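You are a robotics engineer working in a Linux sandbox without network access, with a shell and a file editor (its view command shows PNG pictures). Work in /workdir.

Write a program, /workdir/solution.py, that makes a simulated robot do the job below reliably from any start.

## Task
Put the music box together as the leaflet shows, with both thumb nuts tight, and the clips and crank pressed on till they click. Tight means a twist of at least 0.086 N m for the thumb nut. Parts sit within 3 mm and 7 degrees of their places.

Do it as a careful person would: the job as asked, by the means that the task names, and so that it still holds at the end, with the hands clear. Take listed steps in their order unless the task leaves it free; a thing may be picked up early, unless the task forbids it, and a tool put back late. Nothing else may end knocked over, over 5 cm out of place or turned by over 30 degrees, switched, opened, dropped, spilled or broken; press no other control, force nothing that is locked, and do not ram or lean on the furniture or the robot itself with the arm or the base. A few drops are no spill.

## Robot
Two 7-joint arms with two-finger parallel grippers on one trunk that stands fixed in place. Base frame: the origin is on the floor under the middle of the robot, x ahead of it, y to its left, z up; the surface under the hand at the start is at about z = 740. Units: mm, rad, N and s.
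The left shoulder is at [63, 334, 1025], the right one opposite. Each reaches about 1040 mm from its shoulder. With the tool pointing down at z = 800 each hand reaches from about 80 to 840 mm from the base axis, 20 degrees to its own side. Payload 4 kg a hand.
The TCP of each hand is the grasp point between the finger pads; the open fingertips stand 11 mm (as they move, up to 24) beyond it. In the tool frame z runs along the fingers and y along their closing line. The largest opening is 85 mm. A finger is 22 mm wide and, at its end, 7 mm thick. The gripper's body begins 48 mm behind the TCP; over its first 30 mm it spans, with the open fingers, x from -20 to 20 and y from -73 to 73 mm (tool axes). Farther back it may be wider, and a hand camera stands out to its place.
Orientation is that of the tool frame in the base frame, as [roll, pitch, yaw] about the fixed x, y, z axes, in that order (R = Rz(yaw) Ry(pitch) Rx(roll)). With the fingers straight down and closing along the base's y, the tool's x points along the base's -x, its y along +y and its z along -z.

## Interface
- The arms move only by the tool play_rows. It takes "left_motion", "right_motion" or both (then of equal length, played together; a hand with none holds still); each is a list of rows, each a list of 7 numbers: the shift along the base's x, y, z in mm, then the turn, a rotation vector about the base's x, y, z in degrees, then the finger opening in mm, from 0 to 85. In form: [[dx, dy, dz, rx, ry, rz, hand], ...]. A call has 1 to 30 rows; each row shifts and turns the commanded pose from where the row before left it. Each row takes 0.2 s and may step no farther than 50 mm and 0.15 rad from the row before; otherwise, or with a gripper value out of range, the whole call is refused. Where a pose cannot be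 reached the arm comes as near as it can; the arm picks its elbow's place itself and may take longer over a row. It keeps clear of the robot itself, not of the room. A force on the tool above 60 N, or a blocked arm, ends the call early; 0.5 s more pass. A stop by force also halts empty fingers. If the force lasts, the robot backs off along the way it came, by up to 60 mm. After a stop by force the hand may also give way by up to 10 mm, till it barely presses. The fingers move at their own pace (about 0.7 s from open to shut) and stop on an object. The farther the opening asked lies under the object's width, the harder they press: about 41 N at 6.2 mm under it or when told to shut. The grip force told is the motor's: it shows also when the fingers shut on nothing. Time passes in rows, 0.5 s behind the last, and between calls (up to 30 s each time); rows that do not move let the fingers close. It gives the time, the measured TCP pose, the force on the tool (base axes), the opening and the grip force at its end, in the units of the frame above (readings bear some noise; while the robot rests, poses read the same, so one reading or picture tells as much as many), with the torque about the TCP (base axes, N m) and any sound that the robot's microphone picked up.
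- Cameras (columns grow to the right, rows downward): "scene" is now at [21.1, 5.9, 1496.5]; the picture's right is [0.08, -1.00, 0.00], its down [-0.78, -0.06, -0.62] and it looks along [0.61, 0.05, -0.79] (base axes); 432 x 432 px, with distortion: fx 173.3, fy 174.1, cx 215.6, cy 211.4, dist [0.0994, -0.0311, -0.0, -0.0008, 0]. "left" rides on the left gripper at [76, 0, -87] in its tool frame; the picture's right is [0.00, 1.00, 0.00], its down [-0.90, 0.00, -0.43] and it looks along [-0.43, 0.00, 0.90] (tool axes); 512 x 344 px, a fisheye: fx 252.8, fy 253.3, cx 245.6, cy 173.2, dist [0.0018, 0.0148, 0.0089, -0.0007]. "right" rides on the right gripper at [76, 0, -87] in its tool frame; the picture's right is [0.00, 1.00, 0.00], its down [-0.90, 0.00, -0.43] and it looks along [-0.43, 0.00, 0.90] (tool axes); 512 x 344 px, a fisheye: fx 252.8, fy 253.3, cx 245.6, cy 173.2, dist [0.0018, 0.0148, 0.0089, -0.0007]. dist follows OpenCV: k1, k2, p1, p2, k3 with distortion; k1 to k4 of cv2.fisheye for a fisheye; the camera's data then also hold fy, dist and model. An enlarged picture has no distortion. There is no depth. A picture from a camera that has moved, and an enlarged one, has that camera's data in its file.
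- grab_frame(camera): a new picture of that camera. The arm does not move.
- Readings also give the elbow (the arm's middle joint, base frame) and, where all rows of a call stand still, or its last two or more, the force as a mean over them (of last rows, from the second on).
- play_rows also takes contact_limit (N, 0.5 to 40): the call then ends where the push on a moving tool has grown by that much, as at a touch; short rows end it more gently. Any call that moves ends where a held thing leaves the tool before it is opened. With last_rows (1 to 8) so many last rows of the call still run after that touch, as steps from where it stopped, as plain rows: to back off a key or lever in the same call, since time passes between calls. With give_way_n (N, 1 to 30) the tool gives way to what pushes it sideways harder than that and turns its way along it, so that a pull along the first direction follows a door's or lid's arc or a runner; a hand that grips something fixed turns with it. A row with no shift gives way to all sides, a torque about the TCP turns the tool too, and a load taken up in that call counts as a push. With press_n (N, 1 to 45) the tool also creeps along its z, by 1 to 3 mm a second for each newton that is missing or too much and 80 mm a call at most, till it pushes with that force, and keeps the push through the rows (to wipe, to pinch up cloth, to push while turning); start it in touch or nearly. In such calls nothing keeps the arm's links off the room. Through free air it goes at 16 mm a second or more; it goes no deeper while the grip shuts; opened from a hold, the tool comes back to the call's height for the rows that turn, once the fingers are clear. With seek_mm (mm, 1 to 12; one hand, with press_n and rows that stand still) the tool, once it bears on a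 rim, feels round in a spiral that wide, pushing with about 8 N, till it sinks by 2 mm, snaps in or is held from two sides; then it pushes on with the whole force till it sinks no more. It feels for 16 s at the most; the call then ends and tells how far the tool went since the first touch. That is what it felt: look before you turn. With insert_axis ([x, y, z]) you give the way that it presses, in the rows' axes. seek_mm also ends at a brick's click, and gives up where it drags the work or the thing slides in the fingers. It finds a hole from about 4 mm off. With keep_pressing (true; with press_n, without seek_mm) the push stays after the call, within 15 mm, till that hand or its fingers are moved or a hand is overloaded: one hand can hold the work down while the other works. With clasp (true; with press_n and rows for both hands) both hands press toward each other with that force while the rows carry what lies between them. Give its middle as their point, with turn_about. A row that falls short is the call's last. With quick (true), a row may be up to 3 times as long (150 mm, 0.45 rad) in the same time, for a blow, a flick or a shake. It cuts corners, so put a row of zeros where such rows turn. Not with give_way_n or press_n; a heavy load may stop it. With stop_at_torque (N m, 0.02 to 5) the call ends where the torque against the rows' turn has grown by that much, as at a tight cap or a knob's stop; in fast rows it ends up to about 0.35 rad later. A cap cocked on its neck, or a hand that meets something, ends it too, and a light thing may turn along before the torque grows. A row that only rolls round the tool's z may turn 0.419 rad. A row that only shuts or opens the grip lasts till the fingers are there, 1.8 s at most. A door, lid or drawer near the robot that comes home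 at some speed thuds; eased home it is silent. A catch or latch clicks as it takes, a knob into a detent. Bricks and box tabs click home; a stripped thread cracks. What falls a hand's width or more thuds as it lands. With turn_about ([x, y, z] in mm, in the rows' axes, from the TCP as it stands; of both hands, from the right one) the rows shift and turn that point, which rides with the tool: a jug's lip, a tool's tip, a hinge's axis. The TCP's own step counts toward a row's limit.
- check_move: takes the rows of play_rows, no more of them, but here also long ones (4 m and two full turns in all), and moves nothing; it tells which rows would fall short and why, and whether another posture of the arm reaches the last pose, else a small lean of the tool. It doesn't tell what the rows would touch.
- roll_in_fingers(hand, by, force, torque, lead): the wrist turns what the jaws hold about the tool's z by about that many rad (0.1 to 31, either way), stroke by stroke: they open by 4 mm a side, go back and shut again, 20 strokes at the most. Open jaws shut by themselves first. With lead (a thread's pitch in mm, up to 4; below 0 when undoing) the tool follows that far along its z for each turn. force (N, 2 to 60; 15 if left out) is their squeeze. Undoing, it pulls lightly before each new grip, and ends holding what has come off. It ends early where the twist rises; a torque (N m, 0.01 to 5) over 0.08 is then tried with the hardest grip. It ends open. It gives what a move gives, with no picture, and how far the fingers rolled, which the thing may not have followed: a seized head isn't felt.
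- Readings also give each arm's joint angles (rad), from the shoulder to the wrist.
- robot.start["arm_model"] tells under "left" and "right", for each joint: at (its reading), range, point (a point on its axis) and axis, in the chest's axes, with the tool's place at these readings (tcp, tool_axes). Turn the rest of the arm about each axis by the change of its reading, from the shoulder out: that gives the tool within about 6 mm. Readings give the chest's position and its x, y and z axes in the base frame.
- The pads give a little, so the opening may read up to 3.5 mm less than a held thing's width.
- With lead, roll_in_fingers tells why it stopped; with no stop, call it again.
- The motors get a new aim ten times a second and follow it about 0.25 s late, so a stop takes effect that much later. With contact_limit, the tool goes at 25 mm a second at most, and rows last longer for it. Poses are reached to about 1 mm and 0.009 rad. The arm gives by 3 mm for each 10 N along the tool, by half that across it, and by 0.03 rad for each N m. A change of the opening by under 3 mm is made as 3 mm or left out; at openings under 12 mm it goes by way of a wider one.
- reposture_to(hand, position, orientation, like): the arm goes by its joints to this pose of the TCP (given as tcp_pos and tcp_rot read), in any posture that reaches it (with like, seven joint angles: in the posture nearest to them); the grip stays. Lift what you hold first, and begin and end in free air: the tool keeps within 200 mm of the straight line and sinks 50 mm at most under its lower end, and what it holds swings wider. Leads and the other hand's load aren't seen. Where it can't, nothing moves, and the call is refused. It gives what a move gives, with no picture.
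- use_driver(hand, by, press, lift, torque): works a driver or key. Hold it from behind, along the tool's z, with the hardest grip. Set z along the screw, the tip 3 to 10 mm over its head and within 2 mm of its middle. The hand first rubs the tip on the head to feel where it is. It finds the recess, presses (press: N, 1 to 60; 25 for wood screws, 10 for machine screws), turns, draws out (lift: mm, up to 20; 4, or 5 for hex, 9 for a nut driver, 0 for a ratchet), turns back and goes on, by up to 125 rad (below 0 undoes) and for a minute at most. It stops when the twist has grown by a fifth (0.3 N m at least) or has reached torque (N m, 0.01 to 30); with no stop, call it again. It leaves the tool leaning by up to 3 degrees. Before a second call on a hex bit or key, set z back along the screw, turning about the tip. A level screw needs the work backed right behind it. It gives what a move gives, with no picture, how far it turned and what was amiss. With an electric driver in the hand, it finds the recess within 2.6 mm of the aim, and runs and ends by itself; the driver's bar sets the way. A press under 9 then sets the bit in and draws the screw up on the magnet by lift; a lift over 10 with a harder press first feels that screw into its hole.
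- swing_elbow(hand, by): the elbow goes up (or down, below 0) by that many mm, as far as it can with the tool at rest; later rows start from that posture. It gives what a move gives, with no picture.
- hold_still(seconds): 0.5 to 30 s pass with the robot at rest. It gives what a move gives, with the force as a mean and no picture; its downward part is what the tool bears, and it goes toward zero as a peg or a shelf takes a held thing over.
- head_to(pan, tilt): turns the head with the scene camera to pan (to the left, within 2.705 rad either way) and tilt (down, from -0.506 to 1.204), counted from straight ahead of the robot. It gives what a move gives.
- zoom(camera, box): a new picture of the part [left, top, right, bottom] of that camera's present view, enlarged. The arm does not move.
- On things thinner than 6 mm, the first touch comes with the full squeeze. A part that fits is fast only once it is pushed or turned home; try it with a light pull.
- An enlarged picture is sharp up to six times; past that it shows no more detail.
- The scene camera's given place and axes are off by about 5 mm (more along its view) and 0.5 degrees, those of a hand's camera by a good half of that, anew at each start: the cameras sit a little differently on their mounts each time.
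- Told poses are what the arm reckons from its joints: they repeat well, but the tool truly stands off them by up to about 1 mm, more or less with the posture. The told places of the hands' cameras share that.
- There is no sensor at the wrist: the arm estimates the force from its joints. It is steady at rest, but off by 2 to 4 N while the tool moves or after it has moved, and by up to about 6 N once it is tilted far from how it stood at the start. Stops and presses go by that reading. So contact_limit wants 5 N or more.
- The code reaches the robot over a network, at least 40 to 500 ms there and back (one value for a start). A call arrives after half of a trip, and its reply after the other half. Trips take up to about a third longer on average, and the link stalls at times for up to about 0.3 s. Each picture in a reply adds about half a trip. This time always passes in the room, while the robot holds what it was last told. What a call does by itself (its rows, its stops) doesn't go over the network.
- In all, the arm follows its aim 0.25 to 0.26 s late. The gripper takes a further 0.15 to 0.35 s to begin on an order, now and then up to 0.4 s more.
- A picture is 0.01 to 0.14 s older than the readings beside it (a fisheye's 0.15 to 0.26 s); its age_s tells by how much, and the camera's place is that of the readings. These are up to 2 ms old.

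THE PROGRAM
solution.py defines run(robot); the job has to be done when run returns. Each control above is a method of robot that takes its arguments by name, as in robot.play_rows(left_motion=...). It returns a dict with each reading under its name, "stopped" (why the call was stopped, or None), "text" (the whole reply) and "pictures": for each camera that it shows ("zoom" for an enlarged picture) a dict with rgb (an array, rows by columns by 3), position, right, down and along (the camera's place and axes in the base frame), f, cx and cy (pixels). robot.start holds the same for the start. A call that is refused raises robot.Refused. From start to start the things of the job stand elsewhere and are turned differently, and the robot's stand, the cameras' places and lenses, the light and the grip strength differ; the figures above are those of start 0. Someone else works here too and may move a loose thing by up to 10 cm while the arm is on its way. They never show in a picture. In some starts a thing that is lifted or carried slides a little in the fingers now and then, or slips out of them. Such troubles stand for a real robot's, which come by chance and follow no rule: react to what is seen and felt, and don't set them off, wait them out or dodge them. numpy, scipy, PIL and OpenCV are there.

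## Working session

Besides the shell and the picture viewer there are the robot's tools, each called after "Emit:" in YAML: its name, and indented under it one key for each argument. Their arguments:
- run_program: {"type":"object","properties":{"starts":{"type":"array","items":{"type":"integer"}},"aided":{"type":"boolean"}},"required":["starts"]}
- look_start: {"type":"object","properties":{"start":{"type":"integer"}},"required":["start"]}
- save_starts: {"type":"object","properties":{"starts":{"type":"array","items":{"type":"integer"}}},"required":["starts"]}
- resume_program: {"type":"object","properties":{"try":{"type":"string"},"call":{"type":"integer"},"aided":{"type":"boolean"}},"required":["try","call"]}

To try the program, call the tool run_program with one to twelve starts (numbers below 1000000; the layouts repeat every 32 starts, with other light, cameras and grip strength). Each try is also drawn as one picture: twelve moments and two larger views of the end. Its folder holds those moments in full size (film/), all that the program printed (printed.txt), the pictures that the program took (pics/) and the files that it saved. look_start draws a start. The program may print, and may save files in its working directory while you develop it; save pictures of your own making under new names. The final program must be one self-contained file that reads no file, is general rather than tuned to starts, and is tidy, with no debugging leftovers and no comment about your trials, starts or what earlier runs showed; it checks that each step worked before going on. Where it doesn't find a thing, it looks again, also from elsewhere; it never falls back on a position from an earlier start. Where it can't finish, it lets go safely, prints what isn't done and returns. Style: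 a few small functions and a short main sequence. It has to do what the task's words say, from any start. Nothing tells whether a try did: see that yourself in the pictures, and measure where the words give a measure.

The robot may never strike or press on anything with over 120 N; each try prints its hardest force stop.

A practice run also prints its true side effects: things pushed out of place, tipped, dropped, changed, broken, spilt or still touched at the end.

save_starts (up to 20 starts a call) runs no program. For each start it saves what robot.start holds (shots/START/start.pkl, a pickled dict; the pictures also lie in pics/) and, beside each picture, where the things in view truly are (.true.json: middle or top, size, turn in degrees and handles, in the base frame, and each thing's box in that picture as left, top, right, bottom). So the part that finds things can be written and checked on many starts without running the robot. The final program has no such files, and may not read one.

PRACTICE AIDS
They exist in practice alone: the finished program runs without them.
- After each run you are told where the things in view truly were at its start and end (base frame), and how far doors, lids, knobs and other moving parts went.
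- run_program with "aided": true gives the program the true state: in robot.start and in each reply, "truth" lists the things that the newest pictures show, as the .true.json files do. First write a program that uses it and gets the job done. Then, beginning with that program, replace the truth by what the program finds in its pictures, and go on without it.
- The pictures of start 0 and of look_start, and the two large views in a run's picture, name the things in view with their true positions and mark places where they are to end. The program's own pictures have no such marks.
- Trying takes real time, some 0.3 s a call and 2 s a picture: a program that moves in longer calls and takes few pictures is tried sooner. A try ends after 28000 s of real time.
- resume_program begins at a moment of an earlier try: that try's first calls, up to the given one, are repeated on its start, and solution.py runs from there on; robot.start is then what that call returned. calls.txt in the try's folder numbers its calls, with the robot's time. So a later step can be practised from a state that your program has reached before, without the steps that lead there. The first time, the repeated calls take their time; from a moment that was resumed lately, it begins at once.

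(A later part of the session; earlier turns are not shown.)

View /workdir/runs/002_start1/pics/000_scene.png

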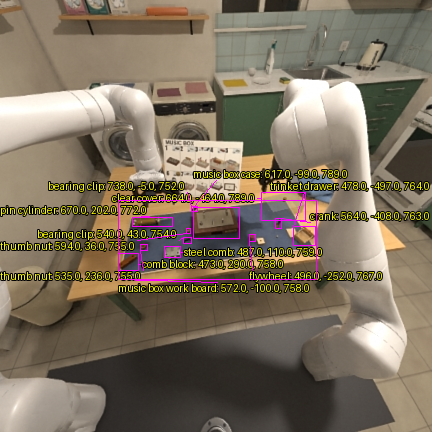

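View /workdir/runs/002_start1/pics/000_left.png

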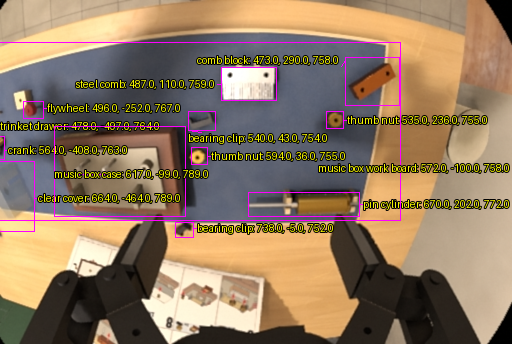

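```bash
cd /workdir; cat > solution.py <<'E'
import numpy as np
def run(robot):
    s=robot.start
    print(s['text'])
    r=robot.zoom(camera='scene',box=[170,115,242,187])
    print(r['text']); print({k:v for k,v in r['pictures']['zoom'].items() if k!='rgb'}, r['pictures']['zoom']['rgb'].shape)
    r=robot.zoom(camera='scene',box=[180,180,252,252])
    r=robot.zoom(camera='right',box=[250,190,370,290])
    print(r['text']); print({k:v for k,v in r['pictures']['zoom'].items() if k!='rgb'}, r['pictures']['zoom']['rgb'].shape)
    # move right away
    r=robot.play_rows(right_motion=[[0,-40,0,0,0,0,85]]*8)
    print(r['text'], r['pictures'].keys())
    r=robot.zoom(camera='scene',box=[170,115,242,187])
    r=robot.zoom(camera='scene',box=[180,180,252,252])
    print(dir(robot))
E
cat > tab.py <<'E'
import json,glob,numpy as np,sys
def truth(s):
    T={}
    for c in ('scene','left','right'):
        d=json.load(open(f'shots/{s}/pics/000_{c}.true.json'))
        for t in d['things']:
            T[(t['name'],tuple(t['centre']))]=t
    return list(T.values())
if __name__=='__main__':
  rows={}
  for s in [int(x.split('/')[1]) for x in glob.glob('shots/*')]:
    T=truth(s)
    b=[t for t in T if 'board' in t['name']][0]
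    a=np.radians(b['yaw']+90); R=np.array([[np.cos(a),-np.sin(a)],[np.sin(a),np.cos(a)]])
    for t in T:
        rel=R.T@(np.array(t['centre'][:2])-b['centre'][:2])
        rows.setdefault(t['name'],[]).append((s,t['centre'],np.round(rel),t['centre'][2]-b['foot_top_z'][0],t['yaw'],t['tilt'],t['size']))
  for n,v in rows.items():
    print(n)
    for r in sorted(v,key=lambda r:r[0]): print('  ',*r)
E
python3 tab.py
```

```text
pin cylinder
   0 [675.0, 388.0, 772.0] [102. 301.] 32.0 5.0 90 [34.0, 34.0, 183.0]
   1 [670.0, 202.0, 772.0] [ 98. 302.] 32.0 0.0 90 [34.0, 34.0, 183.0]
   2 [762.0, 317.0, 772.0] [100. 302.] 32.0 -2.0 90 [34.0, 34.0, 183.0]
   3 [782.0, 298.0, 772.0] [ 97. 303.] 32.0 -2.0 90 [34.0, 34.0, 183.0]
   4 [642.0, 200.0, 772.0] [ 98. 302.] 32.0 0.0 90 [34.0, 34.0, 183.0]
   5 [639.0, 376.0, 772.0] [ 99. 301.] 32.0 0.0 90 [34.0, 34.0, 183.0]
   6 [703.0, 346.0, 772.0] [ 99. 302.] 32.0 0.0 90 [34.0, 34.0, 183.0]
   7 [658.0, 246.0, 772.0] [ 99. 302.] 32.0 -5.0 90 [34.0, 34.0, 183.0]
   8 [755.0, 242.0, 772.0] [ 98. 302.] 32.0 3.0 90 [34.0, 34.0, 183.0]
   9 [666.0, 299.0, 772.0] [ 99. 302.] 32.0 1.0 90 [34.0, 34.0, 183.0]
   10 [704.0, 227.0, 772.0] [ 99. 301.] 32.0 3.0 90 [34.0, 34.0, 183.0]
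   11 [744.0, 309.0, 772.0] [ 97. 303.] 32.0 -4.0 90 [34.0, 34.0, 183.0]
   12 [695.0, 354.0, 772.0] [ 98. 302.] 32.0 -1.0 90 [34.0, 34.0, 183.0]
   13 [770.0, 319.0, 772.0] [101. 301.] 32.0 -4.0 90 [34.0, 34.0, 183.0]
   14 [710.0, 228.0, 772.0] [ 99. 302.] 32.0 -2.0 90 [34.0, 34.0, 183.0]
   15 [760.0, 276.0, 772.0] [101. 300.] 32.0 1.0 90 [34.0, 34.0, 183.0]
   16 [687.0, 347.0, 772.0] [ 99. 302.] 32.0 -2.0 90 [34.0, 34.0, 183.0]
   17 [671.0, 263.0, 772.0] [100. 301.] 32.0 7.0 90 [34.0, 34.0, 183.0]
   18 [628.0, 289.0, 772.0] [102. 301.] 32.0 2.0 90 [34.0, 34.0, 183.0]
   19 [678.0, 366.0, 772.0] [ 99. 302.] 32.0 5.0 90 [34.0, 34.0, 183.0]
comb block
   0 [500.0, 132.0, 758.0] [-95.  62.] 18.0 115.0 0 [70.0, 22.0, 20.0]
   1 [473.0, 290.0, 758.0] [-99. 390.] 18.0 126.0 0 [70.0, 22.0, 20.0]
   2 [515.0, 311.0, 758.0] [-147.  287.] 18.0 60.0 0 [70.0, 22.0, 20.0]
   3 [709.0, 432.0, 756.0] [ 20. 434.] 16.0 99.0 9 [70.0, 22.0, 20.0]
   4 [448.0, -125.0, 758.0] [-96. -23.] 18.0 -57.0 0 [70.0, 22.0, 20.0]
   5 [381.0, 75.0, 758.0] [-159.    0.] 18.0 -165.0 0 [70.0, 22.0, 20.0]
   6 [546.0, 358.0, 758.0] [-58. 314.] 18.0 -130.0 0 [70.0, 22.0, 20.0]
   7 [396.0, 112.0, 758.0] [-150.  145.] 18.0 89.0 0 [70.0, 22.0, 20.0]
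   8 [522.0, -83.0, 758.0] [-147.  -15.] 18.0 43.0 0 [70.0, 22.0, 20.0]
   9 [736.0, 230.0, 756.0] [168. 232.] 16.0 -126.0 12 [70.0, 22.0, 20.0]
   10 [482.0, -42.0, 758.0] [-137.   44.] 18.0 -19.0 0 [70.0, 22.0, 20.0]
   11 [460.0, 96.0, 757.0] [-167.   66.] 17.0 0.0 11 [70.0, 22.0, 20.0]
   12 [482.0, 50.0, 758.0] [-110.   -6.] 18.0 144.0 0 [70.0, 22.0, 20.0]
   13 [521.0, 394.0, 758.0] [-152.  358.] 18.0 -177.0 0 [70.0, 22.0, 20.0]
   14 [450.0, 192.0, 758.0] [-160.  257.] 18.0 88.0 0 [70.0, 22.0, 20.0]
   15 [560.0, 45.0, 758.0] [-103.   73.] 18.0 -58.0 0 [70.0, 22.0, 20.0]
   16 [733.0, 192.0, 758.0] [150. 148.] 18.0 -109.0 0 [70.0, 22.0, 20.0]
   17 [526.0, 51.0, 758.0] [-69. 108.] 18.0 131.0 0 [70.0, 22.0, 20.0]
   18 [705.0, -98.0, 757.0] [165. -89.] 17.0 6.0 12 [70.0, 22.0, 20.0]
   19 [609.0, 334.0, 758.0] [ 27. 276.] 18.0 146.0 0 [70.0, 22.0, 20.0]
steel comb
   0 [500.0, 282.0, 759.0] [-82. 211.] 19.0 -85.0 0 [70.0, 44.0, 6.0]
   1 [487.0, 110.0, 759.0] [-85. 210.] 19.0 -90.0 0 [70.0, 44.0, 6.0]
   2 [576.0, 232.0, 759.0] [-83. 210.] 19.0 -92.0 0 [70.0, 44.0, 6.0]
   3 [596.0, 212.0, 759.0] [-85. 210.] 19.0 -92.0 0 [70.0, 44.0, 6.0]
   4 [459.0, 108.0, 759.0] [-85. 210.] 19.0 -90.0 0 [70.0, 44.0, 6.0]
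   5 [456.0, 284.0, 759.0] [-84. 209.] 19.0 -90.0 0 [70.0, 44.0, 6.0]
   6 [520.0, 254.0, 759.0] [-84. 210.] 19.0 -90.0 0 [70.0, 44.0, 6.0]
   7 [468.0, 171.0, 759.0] [-84. 211.] 19.0 -95.0 0 [70.0, 44.0, 6.0]
   8 [576.0, 143.0, 759.0] [-85. 209.] 19.0 -88.0 0 [70.0, 44.0, 6.0]
   9 [484.0, 204.0, 759.0] [-84. 211.] 19.0 -89.0 0 [70.0, 44.0, 6.0]
   10 [526.0, 126.0, 759.0] [-84. 210.] 19.0 -87.0 0 [70.0, 44.0, 6.0]
   11 [554.0, 232.0, 759.0] [-86. 209.] 19.0 -95.0 0 [70.0, 44.0, 6.0]
   12 [511.0, 265.0, 759.0] [-85. 210.] 19.0 -91.0 0 [70.0, 44.0, 6.0]
   13 [581.0, 242.0, 759.0] [-82. 211.] 19.0 -94.0 0 [70.0, 44.0, 6.0]
   14 [524.0, 143.0, 759.0] [-84. 210.] 19.0 -92.0 0 [70.0, 44.0, 6.0]
   15 [578.0, 183.0, 759.0] [-82. 210.] 19.0 -89.0 0 [70.0, 44.0, 6.0]
   16 [501.0, 262.0, 759.0] [-84. 210.] 19.0 -92.0 0 [70.0, 44.0, 6.0]
   17 [500.0, 151.0, 759.0] [-83. 211.] 19.0 -83.0 0 [70.0, 44.0, 6.0]
   18 [447.0, 192.0, 759.0] [-83. 210.] 19.0 -88.0 0 [70.0, 44.0, 6.0]
   19 [504.0, 259.0, 759.0] [-84. 210.] 19.0 -85.0 0 [70.0, 44.0, 6.0]
flywheel
   0 [460.0, -65.0, 767.0] [-152. -131.] 27.0 -6.0 0 [22.0, 22.0, 38.0]
   1 [496.0, -252.0, 767.0] [ -76. -152.] 27.0 -117.0 0 [22.0, 22.0, 38.0]
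   2 [512.0, -3.0, 767.0] [-139.  -27.] 27.0 22.0 0 [22.0, 22.0, 38.0]
   3 [563.0, 13.0, 767.0] [-111.   10.] 27.0 4.0 0 [22.0, 22.0, 38.0]
   4 [497.0, -264.0, 767.0] [ -47. -162.] 27.0 150.0 0 [22.0, 22.0, 38.0]
   5 [710.0, 167.0, 759.0] [170.  92.] 19.0 126.0 0 [22.0, 22.0, 38.0]
   6 [429.0, 51.0, 759.0] [-175.    7.] 19.0 -4.0 0 [22.0, 22.0, 38.0]
   7 [475.0, -276.0, 767.0] [ -38. -234.] 27.0 -20.0 0 [22.0, 22.0, 38.0]
   8 [507.0, -200.0, 759.0] [-166. -131.] 19.0 48.0 0 [22.0, 22.0, 38.0]
   9 [747.0, -36.0, 759.0] [174. -34.] 19.0 110.0 0 [22.0, 22.0, 38.0]
   10 [515.0, -112.0, 767.0] [-108.  -27.] 27.0 -54.0 0 [22.0, 22.0, 38.0]
   11 [626.0, -180.0, 767.0] [  22. -195.] 27.0 144.0 0 [22.0, 22.0, 38.0]
   12 [762.0, 110.0, 759.0] [169.  59.] 19.0 -7.0 0 [22.0, 22.0, 38.0]
   13 [499.0, 56.0, 767.0] [-151.   20.] 27.0 91.0 0 [22.0, 22.0, 38.0]
   14 [765.0, -284.0, 759.0] [ 171. -208.] 19.0 50.0 0 [22.0, 22.0, 38.0]
   15 [491.0, -122.0, 759.0] [-175.  -93.] 19.0 95.0 0 [22.0, 22.0, 38.0]
   16 [430.0, 145.0, 767.0] [-151.   91.] 27.0 175.0 0 [22.0, 22.0, 38.0]
   17 [658.0, -177.0, 767.0] [  34. -134.] 27.0 -107.0 0 [22.0, 22.0, 38.0]
   18 [398.0, -450.0, 759.0] [-154. -430.] 19.0 50.0 0 [22.0, 22.0, 38.0]
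   19 [472.0, 77.0, 767.0] [-132.   32.] 27.0 135.0 0 [22.0, 22.0, 38.0]
trinket drawer
   0 [503.0, -315.0, 764.0] [-131. -384.] 24.0 -47.0 4 [62.0, 84.0, 28.0]
   1 [478.0, -497.0, 764.0] [ -94. -397.] 24.0 28.0 7 [62.0, 84.0, 28.0]
   2 [521.0, -332.0, 765.0] [-119. -355.] 25.0 -136.0 3 [62.0, 84.0, 28.0]
   3 [621.0, -413.0, 761.0] [ -39. -414.] 21.0 -90.0 2 [62.0, 84.0, 28.0]
   4 [471.0, -510.0, 763.0] [ -73. -408.] 23.0 41.0 8 [62.0, 84.0, 28.0]
   5 [457.0, -299.0, 767.0] [ -83. -374.] 27.0 100.0 3 [62.0, 84.0, 28.0]
   6 [748.0, -302.0, 761.0] [ 144. -346.] 21.0 164.0 2 [62.0, 84.0, 28.0]
   7 [447.0, -389.0, 767.0] [ -56. -349.] 27.0 -5.0 3 [62.0, 84.0, 28.0]
   8 [565.0, -386.0, 761.0] [-114. -319.] 21.0 173.0 2 [62.0, 84.0, 28.0]
   9 [472.0, -410.0, 761.0] [-107. -403.] 21.0 -141.0 2 [62.0, 84.0, 28.0]
   10 [533.0, -508.0, 761.0] [-110. -424.] 21.0 -127.0 10 [62.0, 84.0, 28.0]
   11 [598.0, -309.0, 761.0] [   5. -326.] 21.0 -97.0 2 [62.0, 84.0, 28.0]
   12 [463.0, -353.0, 761.0] [-122. -409.] 21.0 -175.0 3 [62.0, 84.0, 28.0]
   13 [500.0, -372.0, 761.0] [-120. -407.] 21.0 80.0 2 [62.0, 84.0, 28.0]
   14 [485.0, -437.0, 765.0] [-103. -371.] 25.0 -173.0 8 [62.0, 84.0, 28.0]
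   15 [547.0, -433.0, 763.0] [-124. -405.] 23.0 -39.0 9 [62.0, 84.0, 28.0]
   16 [517.0, -278.0, 765.0] [ -50. -329.] 25.0 -14.0 7 [62.0, 84.0, 28.0]
   17 [542.0, -453.0, 764.0] [-115. -394.] 24.0 -107.0 8 [62.0, 84.0, 28.0]
   18 [498.0, -385.0, 767.0] [ -52. -368.] 27.0 -102.0 3 [62.0, 84.0, 28.0]
   19 [501.0, -244.0, 761.0] [-131. -291.] 21.0 66.0 2 [62.0, 84.0, 28.0]
clear cover
   0 [715.0, -190.0, 789.0] [  91. -278.] 49.0 52.0 0 [178.0, 108.0, 82.0]
   1 [664.0, -464.0, 789.0] [  92. -364.] 49.0 97.0 0 [178.0, 108.0, 82.0]
   2 [800.0, -330.0, 788.0] [ 160. -344.] 48.0 -63.0 4 [178.0, 108.0, 82.0]
   3 [832.0, -319.0, 788.0] [ 169. -312.] 48.0 -25.0 4 [178.0, 108.0, 82.0]
   4 [620.0, -391.0, 789.0] [  76. -289.] 49.0 -90.0 0 [178.0, 108.0, 82.0]
   5 [615.0, -297.0, 789.0] [  75. -372.] 49.0 115.0 0 [178.0, 108.0, 82.0]
   6 [638.0, -323.0, 789.0] [  34. -367.] 49.0 89.0 0 [178.0, 108.0, 82.0]
   7 [649.0, -365.0, 789.0] [ 143. -308.] 49.0 6.0 0 [178.0, 108.0, 82.0]
   8 [837.0, -390.0, 789.0] [ 157. -333.] 49.0 -177.0 0 [178.0, 108.0, 82.0]
   9 [670.0, -353.0, 789.0] [  92. -350.] 49.0 108.0 0 [178.0, 108.0, 82.0]
   10 [690.0, -401.0, 789.0] [  52. -325.] 49.0 60.0 0 [178.0, 108.0, 82.0]
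   11 [742.0, -324.0, 789.0] [ 150. -328.] 49.0 57.0 0 [178.0, 108.0, 82.0]
   12 [698.0, -324.0, 788.0] [ 113. -376.] 48.0 -2.0 4 [178.0, 108.0, 82.0]
   13 [682.0, -356.0, 789.0] [  61. -379.] 49.0 177.0 0 [178.0, 108.0, 82.0]
   14 [625.0, -424.0, 789.0] [  36. -353.] 49.0 99.0 0 [178.0, 108.0, 82.0]
   15 [838.0, -338.0, 788.0] [ 169. -315.] 48.0 -24.0 4 [178.0, 108.0, 82.0]
   16 [723.0, -309.0, 787.0] [ 157. -353.] 47.0 -125.0 5 [178.0, 108.0, 82.0]
   17 [720.0, -306.0, 789.0] [  80. -270.] 49.0 0.0 0 [178.0, 108.0, 82.0]
   18 [675.0, -373.0, 789.0] [ 125. -363.] 49.0 169.0 0 [178.0, 108.0, 82.0]
   19 [770.0, -244.0, 789.0] [ 137. -314.] 49.0 -174.0 0 [178.0, 108.0, 82.0]
bearing clip
   0 [758.0, 312.0, 746.0] [178. 218.] 6.0 167.0 90 [12.0, 34.0, 17.0]
   0 [499.0, 397.0, 754.0] [-73. 326.] 14.0 124.0 90 [12.0, 34.0, 17.0]
   1 [738.0, -5.0, 752.0] [166.  95.] 12.0 0.0 76 [12.0, 34.0, 17.0]
   1 [540.0, 43.0, 754.0] [-32. 143.] 14.0 16.0 90 [12.0, 34.0, 17.0]
   2 [528.0, 451.0, 751.0] [-139.  427.] 11.0 88.0 62 [12.0, 34.0, 17.0]
   2 [811.0, 239.0, 754.0] [151. 225.] 14.0 55.0 90 [12.0, 34.0, 17.0]
   3 [635.0, 291.0, 754.0] [-49. 290.] 14.0 -176.0 90 [12.0, 34.0, 17.0]
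   3 [519.0, 354.0, 752.0] [-167.  349.] 12.0 178.0 105 [12.0, 34.0, 17.0]
   4 [592.0, 82.0, 754.0] [ 48. 184.] 14.0 -145.0 90 [12.0, 34.0, 17.0]
   4 [398.0, 211.0, 754.0] [-146.  313.] 14.0 -179.0 90 [12.0, 34.0, 17.0]
   5 [564.0, 201.0, 754.0] [ 24. 126.] 14.0 -79.0 90 [12.0, 34.0, 17.0]
   5 [405.0, 219.0, 754.0] [-135.  144.] 14.0 -153.0 90 [12.0, 34.0, 17.0]
   6 [465.0, 327.0, 754.0] [-139.  283.] 14.0 111.0 90 [12.0, 34.0, 17.0]
   6 [716.0, 208.0, 754.0] [112. 164.] 14.0 -131.0 90 [12.0, 34.0, 17.0]
   7 [687.0, 26.0, 754.0] [147.  85.] 14.0 49.0 90 [12.0, 34.0, 17.0]
   7 [601.0, 390.0, 748.0] [ 30. 440.] 8.0 69.0 180 [12.0, 34.0, 17.0]
   8 [801.0, 343.0, 754.0] [147. 401.] 14.0 -29.0 90 [12.0, 34.0, 17.0]
   8 [528.0, 26.0, 754.0] [-137.   94.] 14.0 153.0 90 [12.0, 34.0, 17.0]
   9 [420.0, 108.0, 754.0] [-150.  116.] 14.0 -2.0 90 [12.0, 34.0, 17.0]
   9 [399.0, 356.0, 752.0] [-167.  364.] 12.0 -179.0 88 [12.0, 34.0, 17.0]
   10 [439.0, 142.0, 748.0] [-170.  230.] 8.0 11.0 180 [12.0, 34.0, 17.0]
   10 [525.0, 251.0, 754.0] [-79. 335.] 14.0 -78.0 90 [12.0, 34.0, 17.0]
   11 [614.0, 324.0, 754.0] [-34. 306.] 14.0 -9.0 90 [12.0, 34.0, 17.0]
   11 [566.0, 371.0, 754.0] [-86. 349.] 14.0 1.0 90 [12.0, 34.0, 17.0]
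   12 [777.0, 179.0, 748.0] [183. 128.] 8.0 -10.0 180 [12.0, 34.0, 17.0]
   12 [451.0, 401.0, 754.0] [-147.  344.] 14.0 -64.0 90 [12.0, 34.0, 17.0]
   13 [702.0, 179.0, 754.0] [ 43. 156.] 14.0 -70.0 90 [12.0, 34.0, 17.0]
   13 [638.0, 398.0, 754.0] [-36. 370.] 14.0 149.0 90 [12.0, 34.0, 17.0]
   14 [483.0, 255.0, 754.0] [-129.  321.] 14.0 153.0 90 [12.0, 34.0, 17.0]
   14 [764.0, 329.0, 754.0] [149. 404.] 14.0 -42.0 90 [12.0, 34.0, 17.0]
   15 [723.0, 161.0, 754.0] [ 62. 186.] 14.0 75.0 90 [12.0, 34.0, 17.0]
   15 [811.0, 204.0, 754.0] [151. 227.] 14.0 159.0 90 [12.0, 34.0, 17.0]
   16 [587.0, 370.0, 754.0] [ -2. 321.] 14.0 -3.0 90 [12.0, 34.0, 17.0]
   16 [541.0, 354.0, 754.0] [-48. 304.] 14.0 69.0 90 [12.0, 34.0, 17.0]
   17 [465.0, 268.0, 754.0] [-103.  331.] 14.0 -95.0 90 [12.0, 34.0, 17.0]
   17 [727.0, 110.0, 754.0] [137. 142.] 14.0 95.0 90 [12.0, 34.0, 17.0]
   18 [585.0, 154.0, 754.0] [ 54. 167.] 14.0 -36.0 90 [12.0, 34.0, 17.0]
   18 [387.0, 314.0, 754.0] [-138.  334.] 14.0 11.0 90 [12.0, 34.0, 17.0]
   19 [610.0, 273.0, 754.0] [ 23. 215.] 14.0 -24.0 90 [12.0, 34.0, 17.0]
   19 [751.0, 147.0, 754.0] [152.  77.] 14.0 -25.0 90 [12.0, 34.0, 17.0]
thumb nut
   0 [523.0, 479.0, 755.0] [-42. 405.] 15.0 147.0 0 [22.0, 22.0, 15.0]
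   0 [426.0, 167.0, 752.0] [-166.  103.] 12.0 -135.0 38 [22.0, 22.0, 15.0]
   1 [535.0, 236.0, 755.0] [-37. 336.] 15.0 -146.0 0 [22.0, 22.0, 15.0]
   1 [594.0, 36.0, 755.0] [ 22. 136.] 15.0 89.0 0 [22.0, 22.0, 15.0]
   2 [579.0, 164.0, 755.0] [-78. 142.] 15.0 5.0 0 [22.0, 22.0, 15.0]
   2 [527.0, 109.0, 755.0] [-128.   86.] 15.0 -81.0 0 [22.0, 22.0, 15.0]
   3 [507.0, 231.0, 748.0] [-175.  226.] 8.0 -29.0 0 [22.0, 22.0, 15.0]
   3 [736.0, 315.0, 755.0] [ 51. 318.] 15.0 67.0 0 [22.0, 22.0, 15.0]
   4 [475.0, -3.0, 755.0] [-69.  99.] 15.0 -67.0 0 [22.0, 22.0, 15.0]
   4 [397.0, -22.0, 755.0] [-147.   80.] 15.0 -155.0 0 [22.0, 22.0, 15.0]
   5 [552.0, 387.0, 755.0] [ 12. 312.] 15.0 85.0 0 [22.0, 22.0, 15.0]
   5 [486.0, 354.0, 755.0] [-54. 279.] 15.0 -109.0 0 [22.0, 22.0, 15.0]
   6 [527.0, 168.0, 755.0] [-77. 124.] 15.0 13.0 0 [22.0, 22.0, 15.0]
   6 [519.0, 447.0, 755.0] [-85. 403.] 15.0 126.0 0 [22.0, 22.0, 15.0]
   7 [395.0, 379.0, 748.0] [-175.  411.] 8.0 -164.0 0 [22.0, 22.0, 15.0]
   7 [408.0, 282.0, 755.0] [-153.  316.] 15.0 86.0 0 [22.0, 22.0, 15.0]
   8 [667.0, 201.0, 755.0] [  8. 264.] 15.0 -65.0 0 [22.0, 22.0, 15.0]
   8 [734.0, 370.0, 751.0] [ 81. 430.] 11.0 -17.0 29 [22.0, 22.0, 15.0]
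   9 [584.0, 222.0, 755.0] [ 16. 227.] 15.0 -141.0 0 [22.0, 22.0, 15.0]
   9 [657.0, 176.0, 755.0] [ 88. 179.] 15.0 157.0 0 [22.0, 22.0, 15.0]
   10 [771.0, 91.0, 755.0] [159. 162.] 15.0 -9.0 0 [22.0, 22.0, 15.0]
   10 [507.0, 47.0, 755.0] [-107.  132.] 15.0 123.0 0 [22.0, 22.0, 15.0]
   11 [757.0, 170.0, 755.0] [122. 165.] 15.0 96.0 0 [22.0, 22.0, 15.0]
   11 [494.0, 56.0, 755.0] [-130.   29.] 15.0 84.0 0 [22.0, 22.0, 15.0]
   12 [545.0, 469.0, 755.0] [-54. 414.] 15.0 100.0 0 [22.0, 22.0, 15.0]
   12 [642.0, 255.0, 755.0] [ 46. 202.] 15.0 -81.0 0 [22.0, 22.0, 15.0]
   13 [529.0, 236.0, 755.0] [-133.  201.] 15.0 151.0 0 [22.0, 22.0, 15.0]
   13 [841.0, 268.0, 748.0] [176. 255.] 8.0 -66.0 0 [22.0, 22.0, 15.0]
   14 [630.0, 74.0, 755.0] [ 24. 145.] 15.0 -169.0 0 [22.0, 22.0, 15.0]
   14 [739.0, 101.0, 755.0] [132. 176.] 15.0 101.0 0 [22.0, 22.0, 15.0]
   15 [582.0, 373.0, 755.0] [-75. 400.] 15.0 48.0 0 [22.0, 22.0, 15.0]
   15 [693.0, 219.0, 755.0] [ 33. 244.] 15.0 56.0 0 [22.0, 22.0, 15.0]
   16 [526.0, 184.0, 755.0] [-57. 133.] 15.0 -17.0 0 [22.0, 22.0, 15.0]
   16 [631.0, 479.0, 748.0] [ 38. 432.] 8.0 171.0 0 [22.0, 22.0, 15.0]
   17 [454.0, 129.0, 755.0] [-131.  194.] 15.0 16.0 0 [22.0, 22.0, 15.0]
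   17 [568.0, 292.0, 755.0] [  2. 342.] 15.0 -47.0 0 [22.0, 22.0, 15.0]
   18 [658.0, 138.0, 755.0] [126. 149.] 15.0 90.0 0 [22.0, 22.0, 15.0]
   18 [494.0, 128.0, 755.0] [-38. 144.] 15.0 -60.0 0 [22.0, 22.0, 15.0]
   19 [407.0, 331.0, 748.0] [-174.  290.] 8.0 -168.0 0 [22.0, 22.0, 15.0]
   19 [512.0, 194.0, 755.0] [-82. 145.] 15.0 150.0 0 [22.0, 22.0, 15.0]
crank
   0 [581.0, -188.0, 763.0] [ -42. -264.] 23.0 55.0 30 [16.0, 40.0, 39.0]
   1 [564.0, -408.0, 763.0] [  -8. -308.] 23.0 47.0 30 [16.0, 40.0, 39.0]
   2 [654.0, -260.0, 763.0] [  12. -279.] 23.0 -5.0 30 [16.0, 40.0, 39.0]
   3 [653.0, -285.0, 763.0] [ -11. -285.] 23.0 39.0 30 [16.0, 40.0, 39.0]
   4 [540.0, -390.0, 763.0] [  -4. -288.] 23.0 -179.0 30 [16.0, 40.0, 39.0]
   5 [447.0, -201.0, 767.0] [ -93. -276.] 27.0 -90.0 6 [16.0, 40.0, 39.0]
   6 [474.0, -237.0, 763.0] [-130. -281.] 23.0 -41.0 30 [16.0, 40.0, 39.0]
   7 [517.0, -361.0, 763.0] [  12. -315.] 23.0 -157.0 30 [16.0, 40.0, 39.0]
   8 [669.0, -343.0, 763.0] [  -9. -280.] 23.0 154.0 30 [16.0, 40.0, 39.0]
   9 [464.0, -276.0, 763.0] [-113. -269.] 23.0 166.0 30 [16.0, 40.0, 39.0]
   10 [528.0, -397.0, 763.0] [-110. -313.] 23.0 156.0 30 [16.0, 40.0, 39.0]
   11 [487.0, -367.0, 763.0] [-100. -393.] 23.0 -159.0 30 [16.0, 40.0, 39.0]
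   12 [569.0, -245.0, 763.0] [ -18. -299.] 23.0 68.0 30 [16.0, 40.0, 39.0]
   13 [577.0, -223.0, 763.0] [ -53. -253.] 23.0 -126.0 30 [16.0, 40.0, 39.0]
   14 [744.0, -348.0, 755.0] [ 153. -273.] 15.0 -95.0 90 [16.0, 40.0, 39.0]
   15 [538.0, -302.0, 763.0] [-131. -274.] 23.0 -69.0 30 [16.0, 40.0, 39.0]
   16 [475.0, -369.0, 752.0] [ -88. -421.] 12.0 -74.0 102 [16.0, 40.0, 39.0]
   17 [632.0, -445.0, 763.0] [ -25. -397.] 23.0 -120.0 30 [16.0, 40.0, 39.0]
   18 [484.0, -298.0, 763.0] [ -63. -281.] 23.0 -72.0 30 [16.0, 40.0, 39.0]
   19 [596.0, -213.0, 763.0] [ -33. -268.] 23.0 36.0 30 [16.0, 40.0, 39.0]
music box work board
   0 [600.0, 79.0, 758.0] [0. 0.] 18.0 -85.0 0 [840.0, 320.0, 36.0]
   1 [572.0, -100.0, 758.0] [0. 0.] 18.0 -90.0 0 [840.0, 320.0, 36.0]
   2 [652.0, 19.0, 758.0] [0. 0.] 18.0 -92.0 0 [840.0, 320.0, 36.0]
   3 [674.0, -1.0, 758.0] [0. 0.] 18.0 -92.0 0 [840.0, 320.0, 36.0]
   4 [544.0, -102.0, 758.0] [0. 0.] 18.0 -90.0 0 [840.0, 320.0, 36.0]
   5 [540.0, 75.0, 758.0] [0. 0.] 18.0 -90.0 0 [840.0, 320.0, 36.0]
   6 [604.0, 44.0, 758.0] [0. 0.] 18.0 -90.0 0 [840.0, 320.0, 36.0]
   7 [533.0, -46.0, 758.0] [0. 0.] 18.0 -95.0 0 [840.0, 320.0, 36.0]
   8 [668.0, -63.0, 758.0] [0. 0.] 18.0 -88.0 0 [840.0, 320.0, 36.0]
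   9 [572.0, -5.0, 758.0] [0. 0.] 18.0 -89.0 0 [840.0, 320.0, 36.0]
   10 [621.0, -79.0, 758.0] [0. 0.] 18.0 -87.0 0 [840.0, 320.0, 36.0]
   11 [621.0, 16.0, 758.0] [0. 0.] 18.0 -95.0 0 [840.0, 320.0, 36.0]
   12 [592.0, 54.0, 758.0] [0. 0.] 18.0 -91.0 0 [840.0, 320.0, 36.0]
   13 [648.0, 26.0, 758.0] [0. 0.] 18.0 -94.0 0 [840.0, 320.0, 36.0]
   14 [601.0, -70.0, 758.0] [0. 0.] 18.0 -92.0 0 [840.0, 320.0, 36.0]
   15 [664.0, -26.0, 758.0] [0. 0.] 18.0 -89.0 0 [840.0, 320.0, 36.0]
   16 [578.0, 49.0, 758.0] [0. 0.] 18.0 -92.0 0 [840.0, 320.0, 36.0]
   17 [608.0, -48.0, 758.0] [0. 0.] 18.0 -83.0 0 [840.0, 320.0, 36.0]
   18 [537.0, -15.0, 758.0] [0. 0.] 18.0 -88.0 0 [840.0, 320.0, 36.0]
   19 [606.0, 57.0, 758.0] [0. 0.] 18.0 -85.0 0 [840.0, 320.0, 36.0]
music box case
   0 [645.0, 83.0, 789.0] [45.  0.] 49.0 -85.0 0 [210.0, 136.0, 82.0]
   1 [617.0, -99.0, 789.0] [45.  1.] 49.0 -90.0 0 [210.0, 136.0, 82.0]
   2 [697.0, 18.0, 789.0] [45.  1.] 49.0 -92.0 0 [210.0, 136.0, 82.0]
   3 [719.0, -2.0, 789.0] [45.  1.] 49.0 -92.0 0 [210.0, 136.0, 82.0]
   4 [589.0, -102.0, 789.0] [45.  0.] 49.0 -90.0 0 [210.0, 136.0, 82.0]
   5 [585.0, 75.0, 789.0] [45.  0.] 49.0 -90.0 0 [210.0, 136.0, 82.0]
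   6 [649.0, 44.0, 789.0] [45.  0.] 49.0 -90.0 0 [210.0, 136.0, 82.0]
   7 [578.0, -49.0, 789.0] [45.  1.] 49.0 -95.0 0 [210.0, 136.0, 82.0]
   9 [617.0, -4.0, 789.0] [45.  0.] 49.0 -89.0 0 [210.0, 136.0, 82.0]
   10 [666.0, -77.0, 789.0] [45. -0.] 49.0 -87.0 0 [210.0, 136.0, 82.0]
   11 [666.0, 13.0, 789.0] [45.  1.] 49.0 -95.0 0 [210.0, 136.0, 82.0]
   12 [637.0, 53.0, 789.0] [45. -0.] 49.0 -91.0 0 [210.0, 136.0, 82.0]
   13 [693.0, 22.0, 789.0] [45. -1.] 49.0 -94.0 0 [210.0, 136.0, 82.0]
   14 [646.0, -71.0, 789.0] [45.  1.] 49.0 -92.0 0 [210.0, 136.0, 82.0]
   15 [709.0, -26.0, 789.0] [45. -1.] 49.0 -89.0 0 [210.0, 136.0, 82.0]
   16 [623.0, 48.0, 789.0] [45.  1.] 49.0 -92.0 0 [210.0, 136.0, 82.0]
   17 [652.0, -43.0, 789.0] [44. -0.] 49.0 -83.0 0 [210.0, 136.0, 82.0]
   18 [582.0, -14.0, 789.0] [45. -1.] 49.0 -88.0 0 [210.0, 136.0, 82.0]
   19 [650.0, 61.0, 789.0] [44.  0.] 49.0 -85.0 0 [210.0, 136.0, 82.0]
music box leaflet
   7 [836.0, 7.0, 873.0] [297.  79.] 133.0 -100.0 0 [420.0, 193.0, 265.0]
```

Emit:
run_program:
  starts: [0]

```text
start 0: the program ran to its end; ended at 7 s after 6 calls; force stops 0; side effects: none; picture: runs/003_start0/film.png
truly, at the start (base frame, mm): pin cylinder middle [675.0, 388.0, 772.0], turned 5.0 degrees; comb block middle [500.0, 132.0, 758.0], turned 115.0 degrees; steel comb middle [500.0, 282.0, 759.0], turned -85.0 degrees; flywheel middle [460.0, -65.0, 767.0], turned -6.0 degrees; trinket drawer middle [503.0, -315.0, 764.0], turned -47.0 degrees; clear cover middle [715.0, -190.0, 789.0], turned 52.0 degrees; bearing clip middle [758.0, 312.0, 746.0], turned 167.0 degrees; bearing clip middle [499.0, 397.0, 754.0], turned 124.0 degrees; thumb nut middle [523.0, 479.0, 755.0], turned 147.0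 degrees; thumb nut middle [426.0, 167.0, 752.0], turned -135.0 degrees; crank middle [581.0, -188.0, 763.0], turned 55.0 degrees; music box work board middle [600.0, 79.0, 758.0], turned -85.0 degrees; music box case middle [645.0, 83.0, 789.0], turned -85.0 degrees
truly, at the end (base frame, mm): pin cylinder middle [675.0, 388.0, 772.0], turned 5.0 degrees; comb block middle [500.0, 132.0, 758.0], turned 115.0 degrees; steel comb middle [500.0, 282.0, 759.0], turned -85.0 degrees; flywheel middle [460.0, -65.0, 767.0], turned -6.0 degrees; trinket drawer middle [503.0, -315.0, 764.0], turned -47.0 degrees; clear cover middle [715.0, -190.0, 789.0], turned 52.0 degrees; bearing clip middle [758.0, 312.0, 746.0], turned 167.0 degrees; bearing clip middle [499.0, 397.0, 754.0], turned 124.0 degrees; thumb nut middle [523.0, 479.0, 755.0], turned 147.0 degrees; thumb nut middle [426.0, 167.0, 752.0], turned -135.0 degrees; crank middle [581.0, -188.0, 763.0], turned 55.0 degrees
0.0]
left_ft_torque: [0.0, 0.0, 0.0]
left_finger_gap: 85.1
left_grip_force: 0.1
left_joint angles: [0.595, 0.419, 1.203, 1.524, -0.393, 1.466, -2.522]
left_elbow: [211.9, 239.0, 1407.0]
right_tcp_pos: [373.5, -44.3, 1075.3]
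right_tcp_rot: [3.142, 0.0, -3.14]
right_force: [0.0, 0.0, 0.0]
right_ft_torque: [0.0, 0.0, 0.0]
right_finger_gap: 85.1
right_grip_force: 0.0
right_joint angles: [0.625, 0.279, -0.152, 1.44, 0.042, 1.428, 2.365]
right_elbow: [156.2, -267.1, 1429.9]
chest position: [0.0, -0.1, 1024.7]
chest axes: [[1.0, 0.0003, 0.0], [-0.0003, 1.0, 0.0], [0.0, 0.0, 1.0]]
head pan, tilt: [0.077, 0.906]
6.04 times; it has an f, cx and cy of its own
{'position': array([  21.1,    5.9, 1496.5]), 'right': array([ 0.0768, -0.997 ,  0.    ]), 'down': array([-0.785 , -0.0605, -0.6166]), 'along': array([ 0.6148,  0.0474, -0.7873]), 'f': 1046.8, 'cx': 272.9, 'cy': 570.9, 'age_s': 0.042} (432, 432, 3)
3.60 times; it has an f, cx and cy of its own
{'position': array([ 297.8,  -44.4, 1161.7]), 'right': array([-1.1e-03,  1.0e+00, -9.0e-04]), 'down': array([0.9026, 0.0014, 0.4305]), 'along': array([ 4.305e-01, -4.000e-04, -9.026e-01]), 'f': 910.7, 'cx': -16.2, 'cy': -21.9, 'age_s': 0.224} (512, 512, 3)
t: 6.2
left_tcp_pos: [470.0, 414.6, 1062.4]
left_tcp_rot: [-3.141, 0.002, 3.141]
left_force: [-0.3, -0.2, -0.4]
left_ft_torque: [-0.15, -0.16, -0.02]
left_finger_gap: 85.1
left_grip_force: 0.1
left_joint angles: [0.597, 0.419, 1.203, 1.524, -0.393, 1.466, -2.522]
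left_elbow: [211.1, 239.1, 1407.1]
right_tcp_pos: [374.0, -362.8, 1075.3]
right_tcp_rot: [3.142, 0.0, -3.14]
right_force: [-0.7, -0.3, -0.6]
right_ft_torque: [0.18, -0.14, -0.03]
right_finger_gap: 85.1
right_grip_force: 0.1
right_joint angles: [-1.187, 0.675, -1.89, 1.721, 0.639, 1.649, 2.416]
right_elbow: [144.0, -574.9, 1356.8]
right joints allow a turn about the tool's z of: [6.283, -1.047]
chest position: [0.0, -0.1, 1024.7]
chest axes: [[1.0, 0.0, 0.0], [0.0, 1.0, 0.0], [0.0, 0.0, 1.0]]
head pan, tilt: [0.077, 0.906] dict_keys([])
['Refused', '__class__', '__copy__', '__deepcopy__', '__delattr__', '__dict__', '__dir__', '__doc__', '__eq__', '__firstlineno__', '__format__', '__ge__', '__getattr__', '__getattribute__', '__getstate__', '__gt__', '__hash__', '__init__', '__init_subclass__', '__le__', '__lt__', '__module__', '__ne__', '__new__', '__reduce__', '__reduce_ex__', '__repr__', '__setattr__', '__sizeof__', '__static_attributes__', '__str__', '__subclasshook__', '__weakref__', '_answer', '_n', 'start']
```

```bash
cd /workdir; ls -R runs/003_start0; cat runs/003_start0/calls.txt
```

```text
runs/003_start0:
calls.txt
film
film.png
pics
printed.txt
solution.py

runs/003_start0/film:
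00_0s.png
01_0s.png
02_0s.png
03_6s.png
04_6s.png
05_6s.png
06_6s.png
07_6s.png
08_6s.png
09_7s.png
10_7s.png
11_7s.png

runs/003_start0/pics:
000_left.json
000_left.png
000_right.json
000_right.png
000_scene.json
000_scene.png
001_zoom.json
001_zoom.png
002_zoom.json
002_zoom.png
003_zoom.json
003_zoom.png
006_zoom.json
006_zoom.png
007_zoom.json
007_zoom.png
1 0.1 s zoom
2 0.4 s zoom
3 0.6 s zoom
4 6.2 s play_rows
5 6.3 s zoom
6 6.6 s zoom
```

View /workdir/runs/003_start0/film.png

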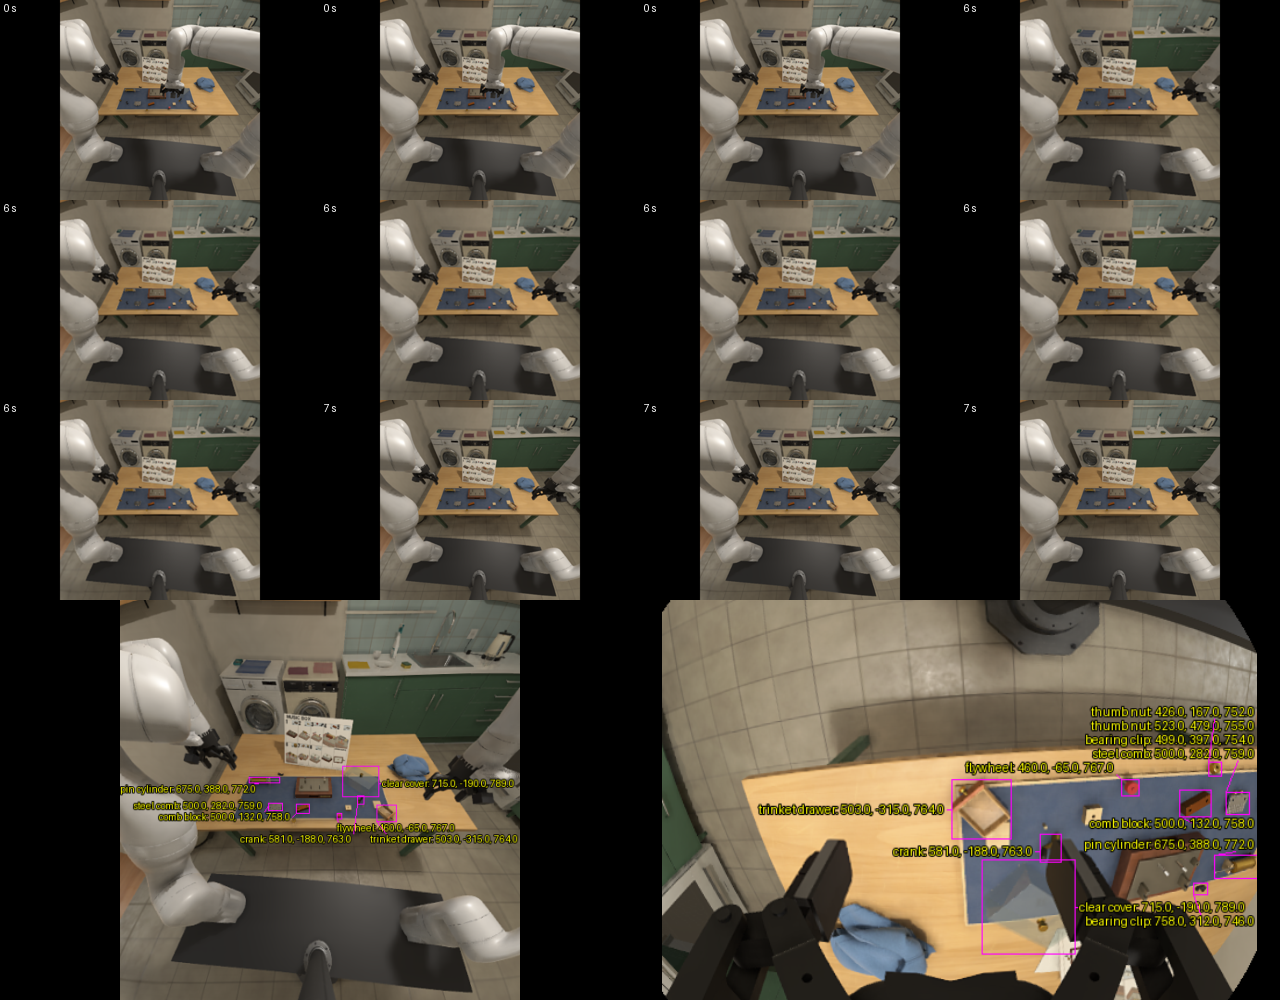

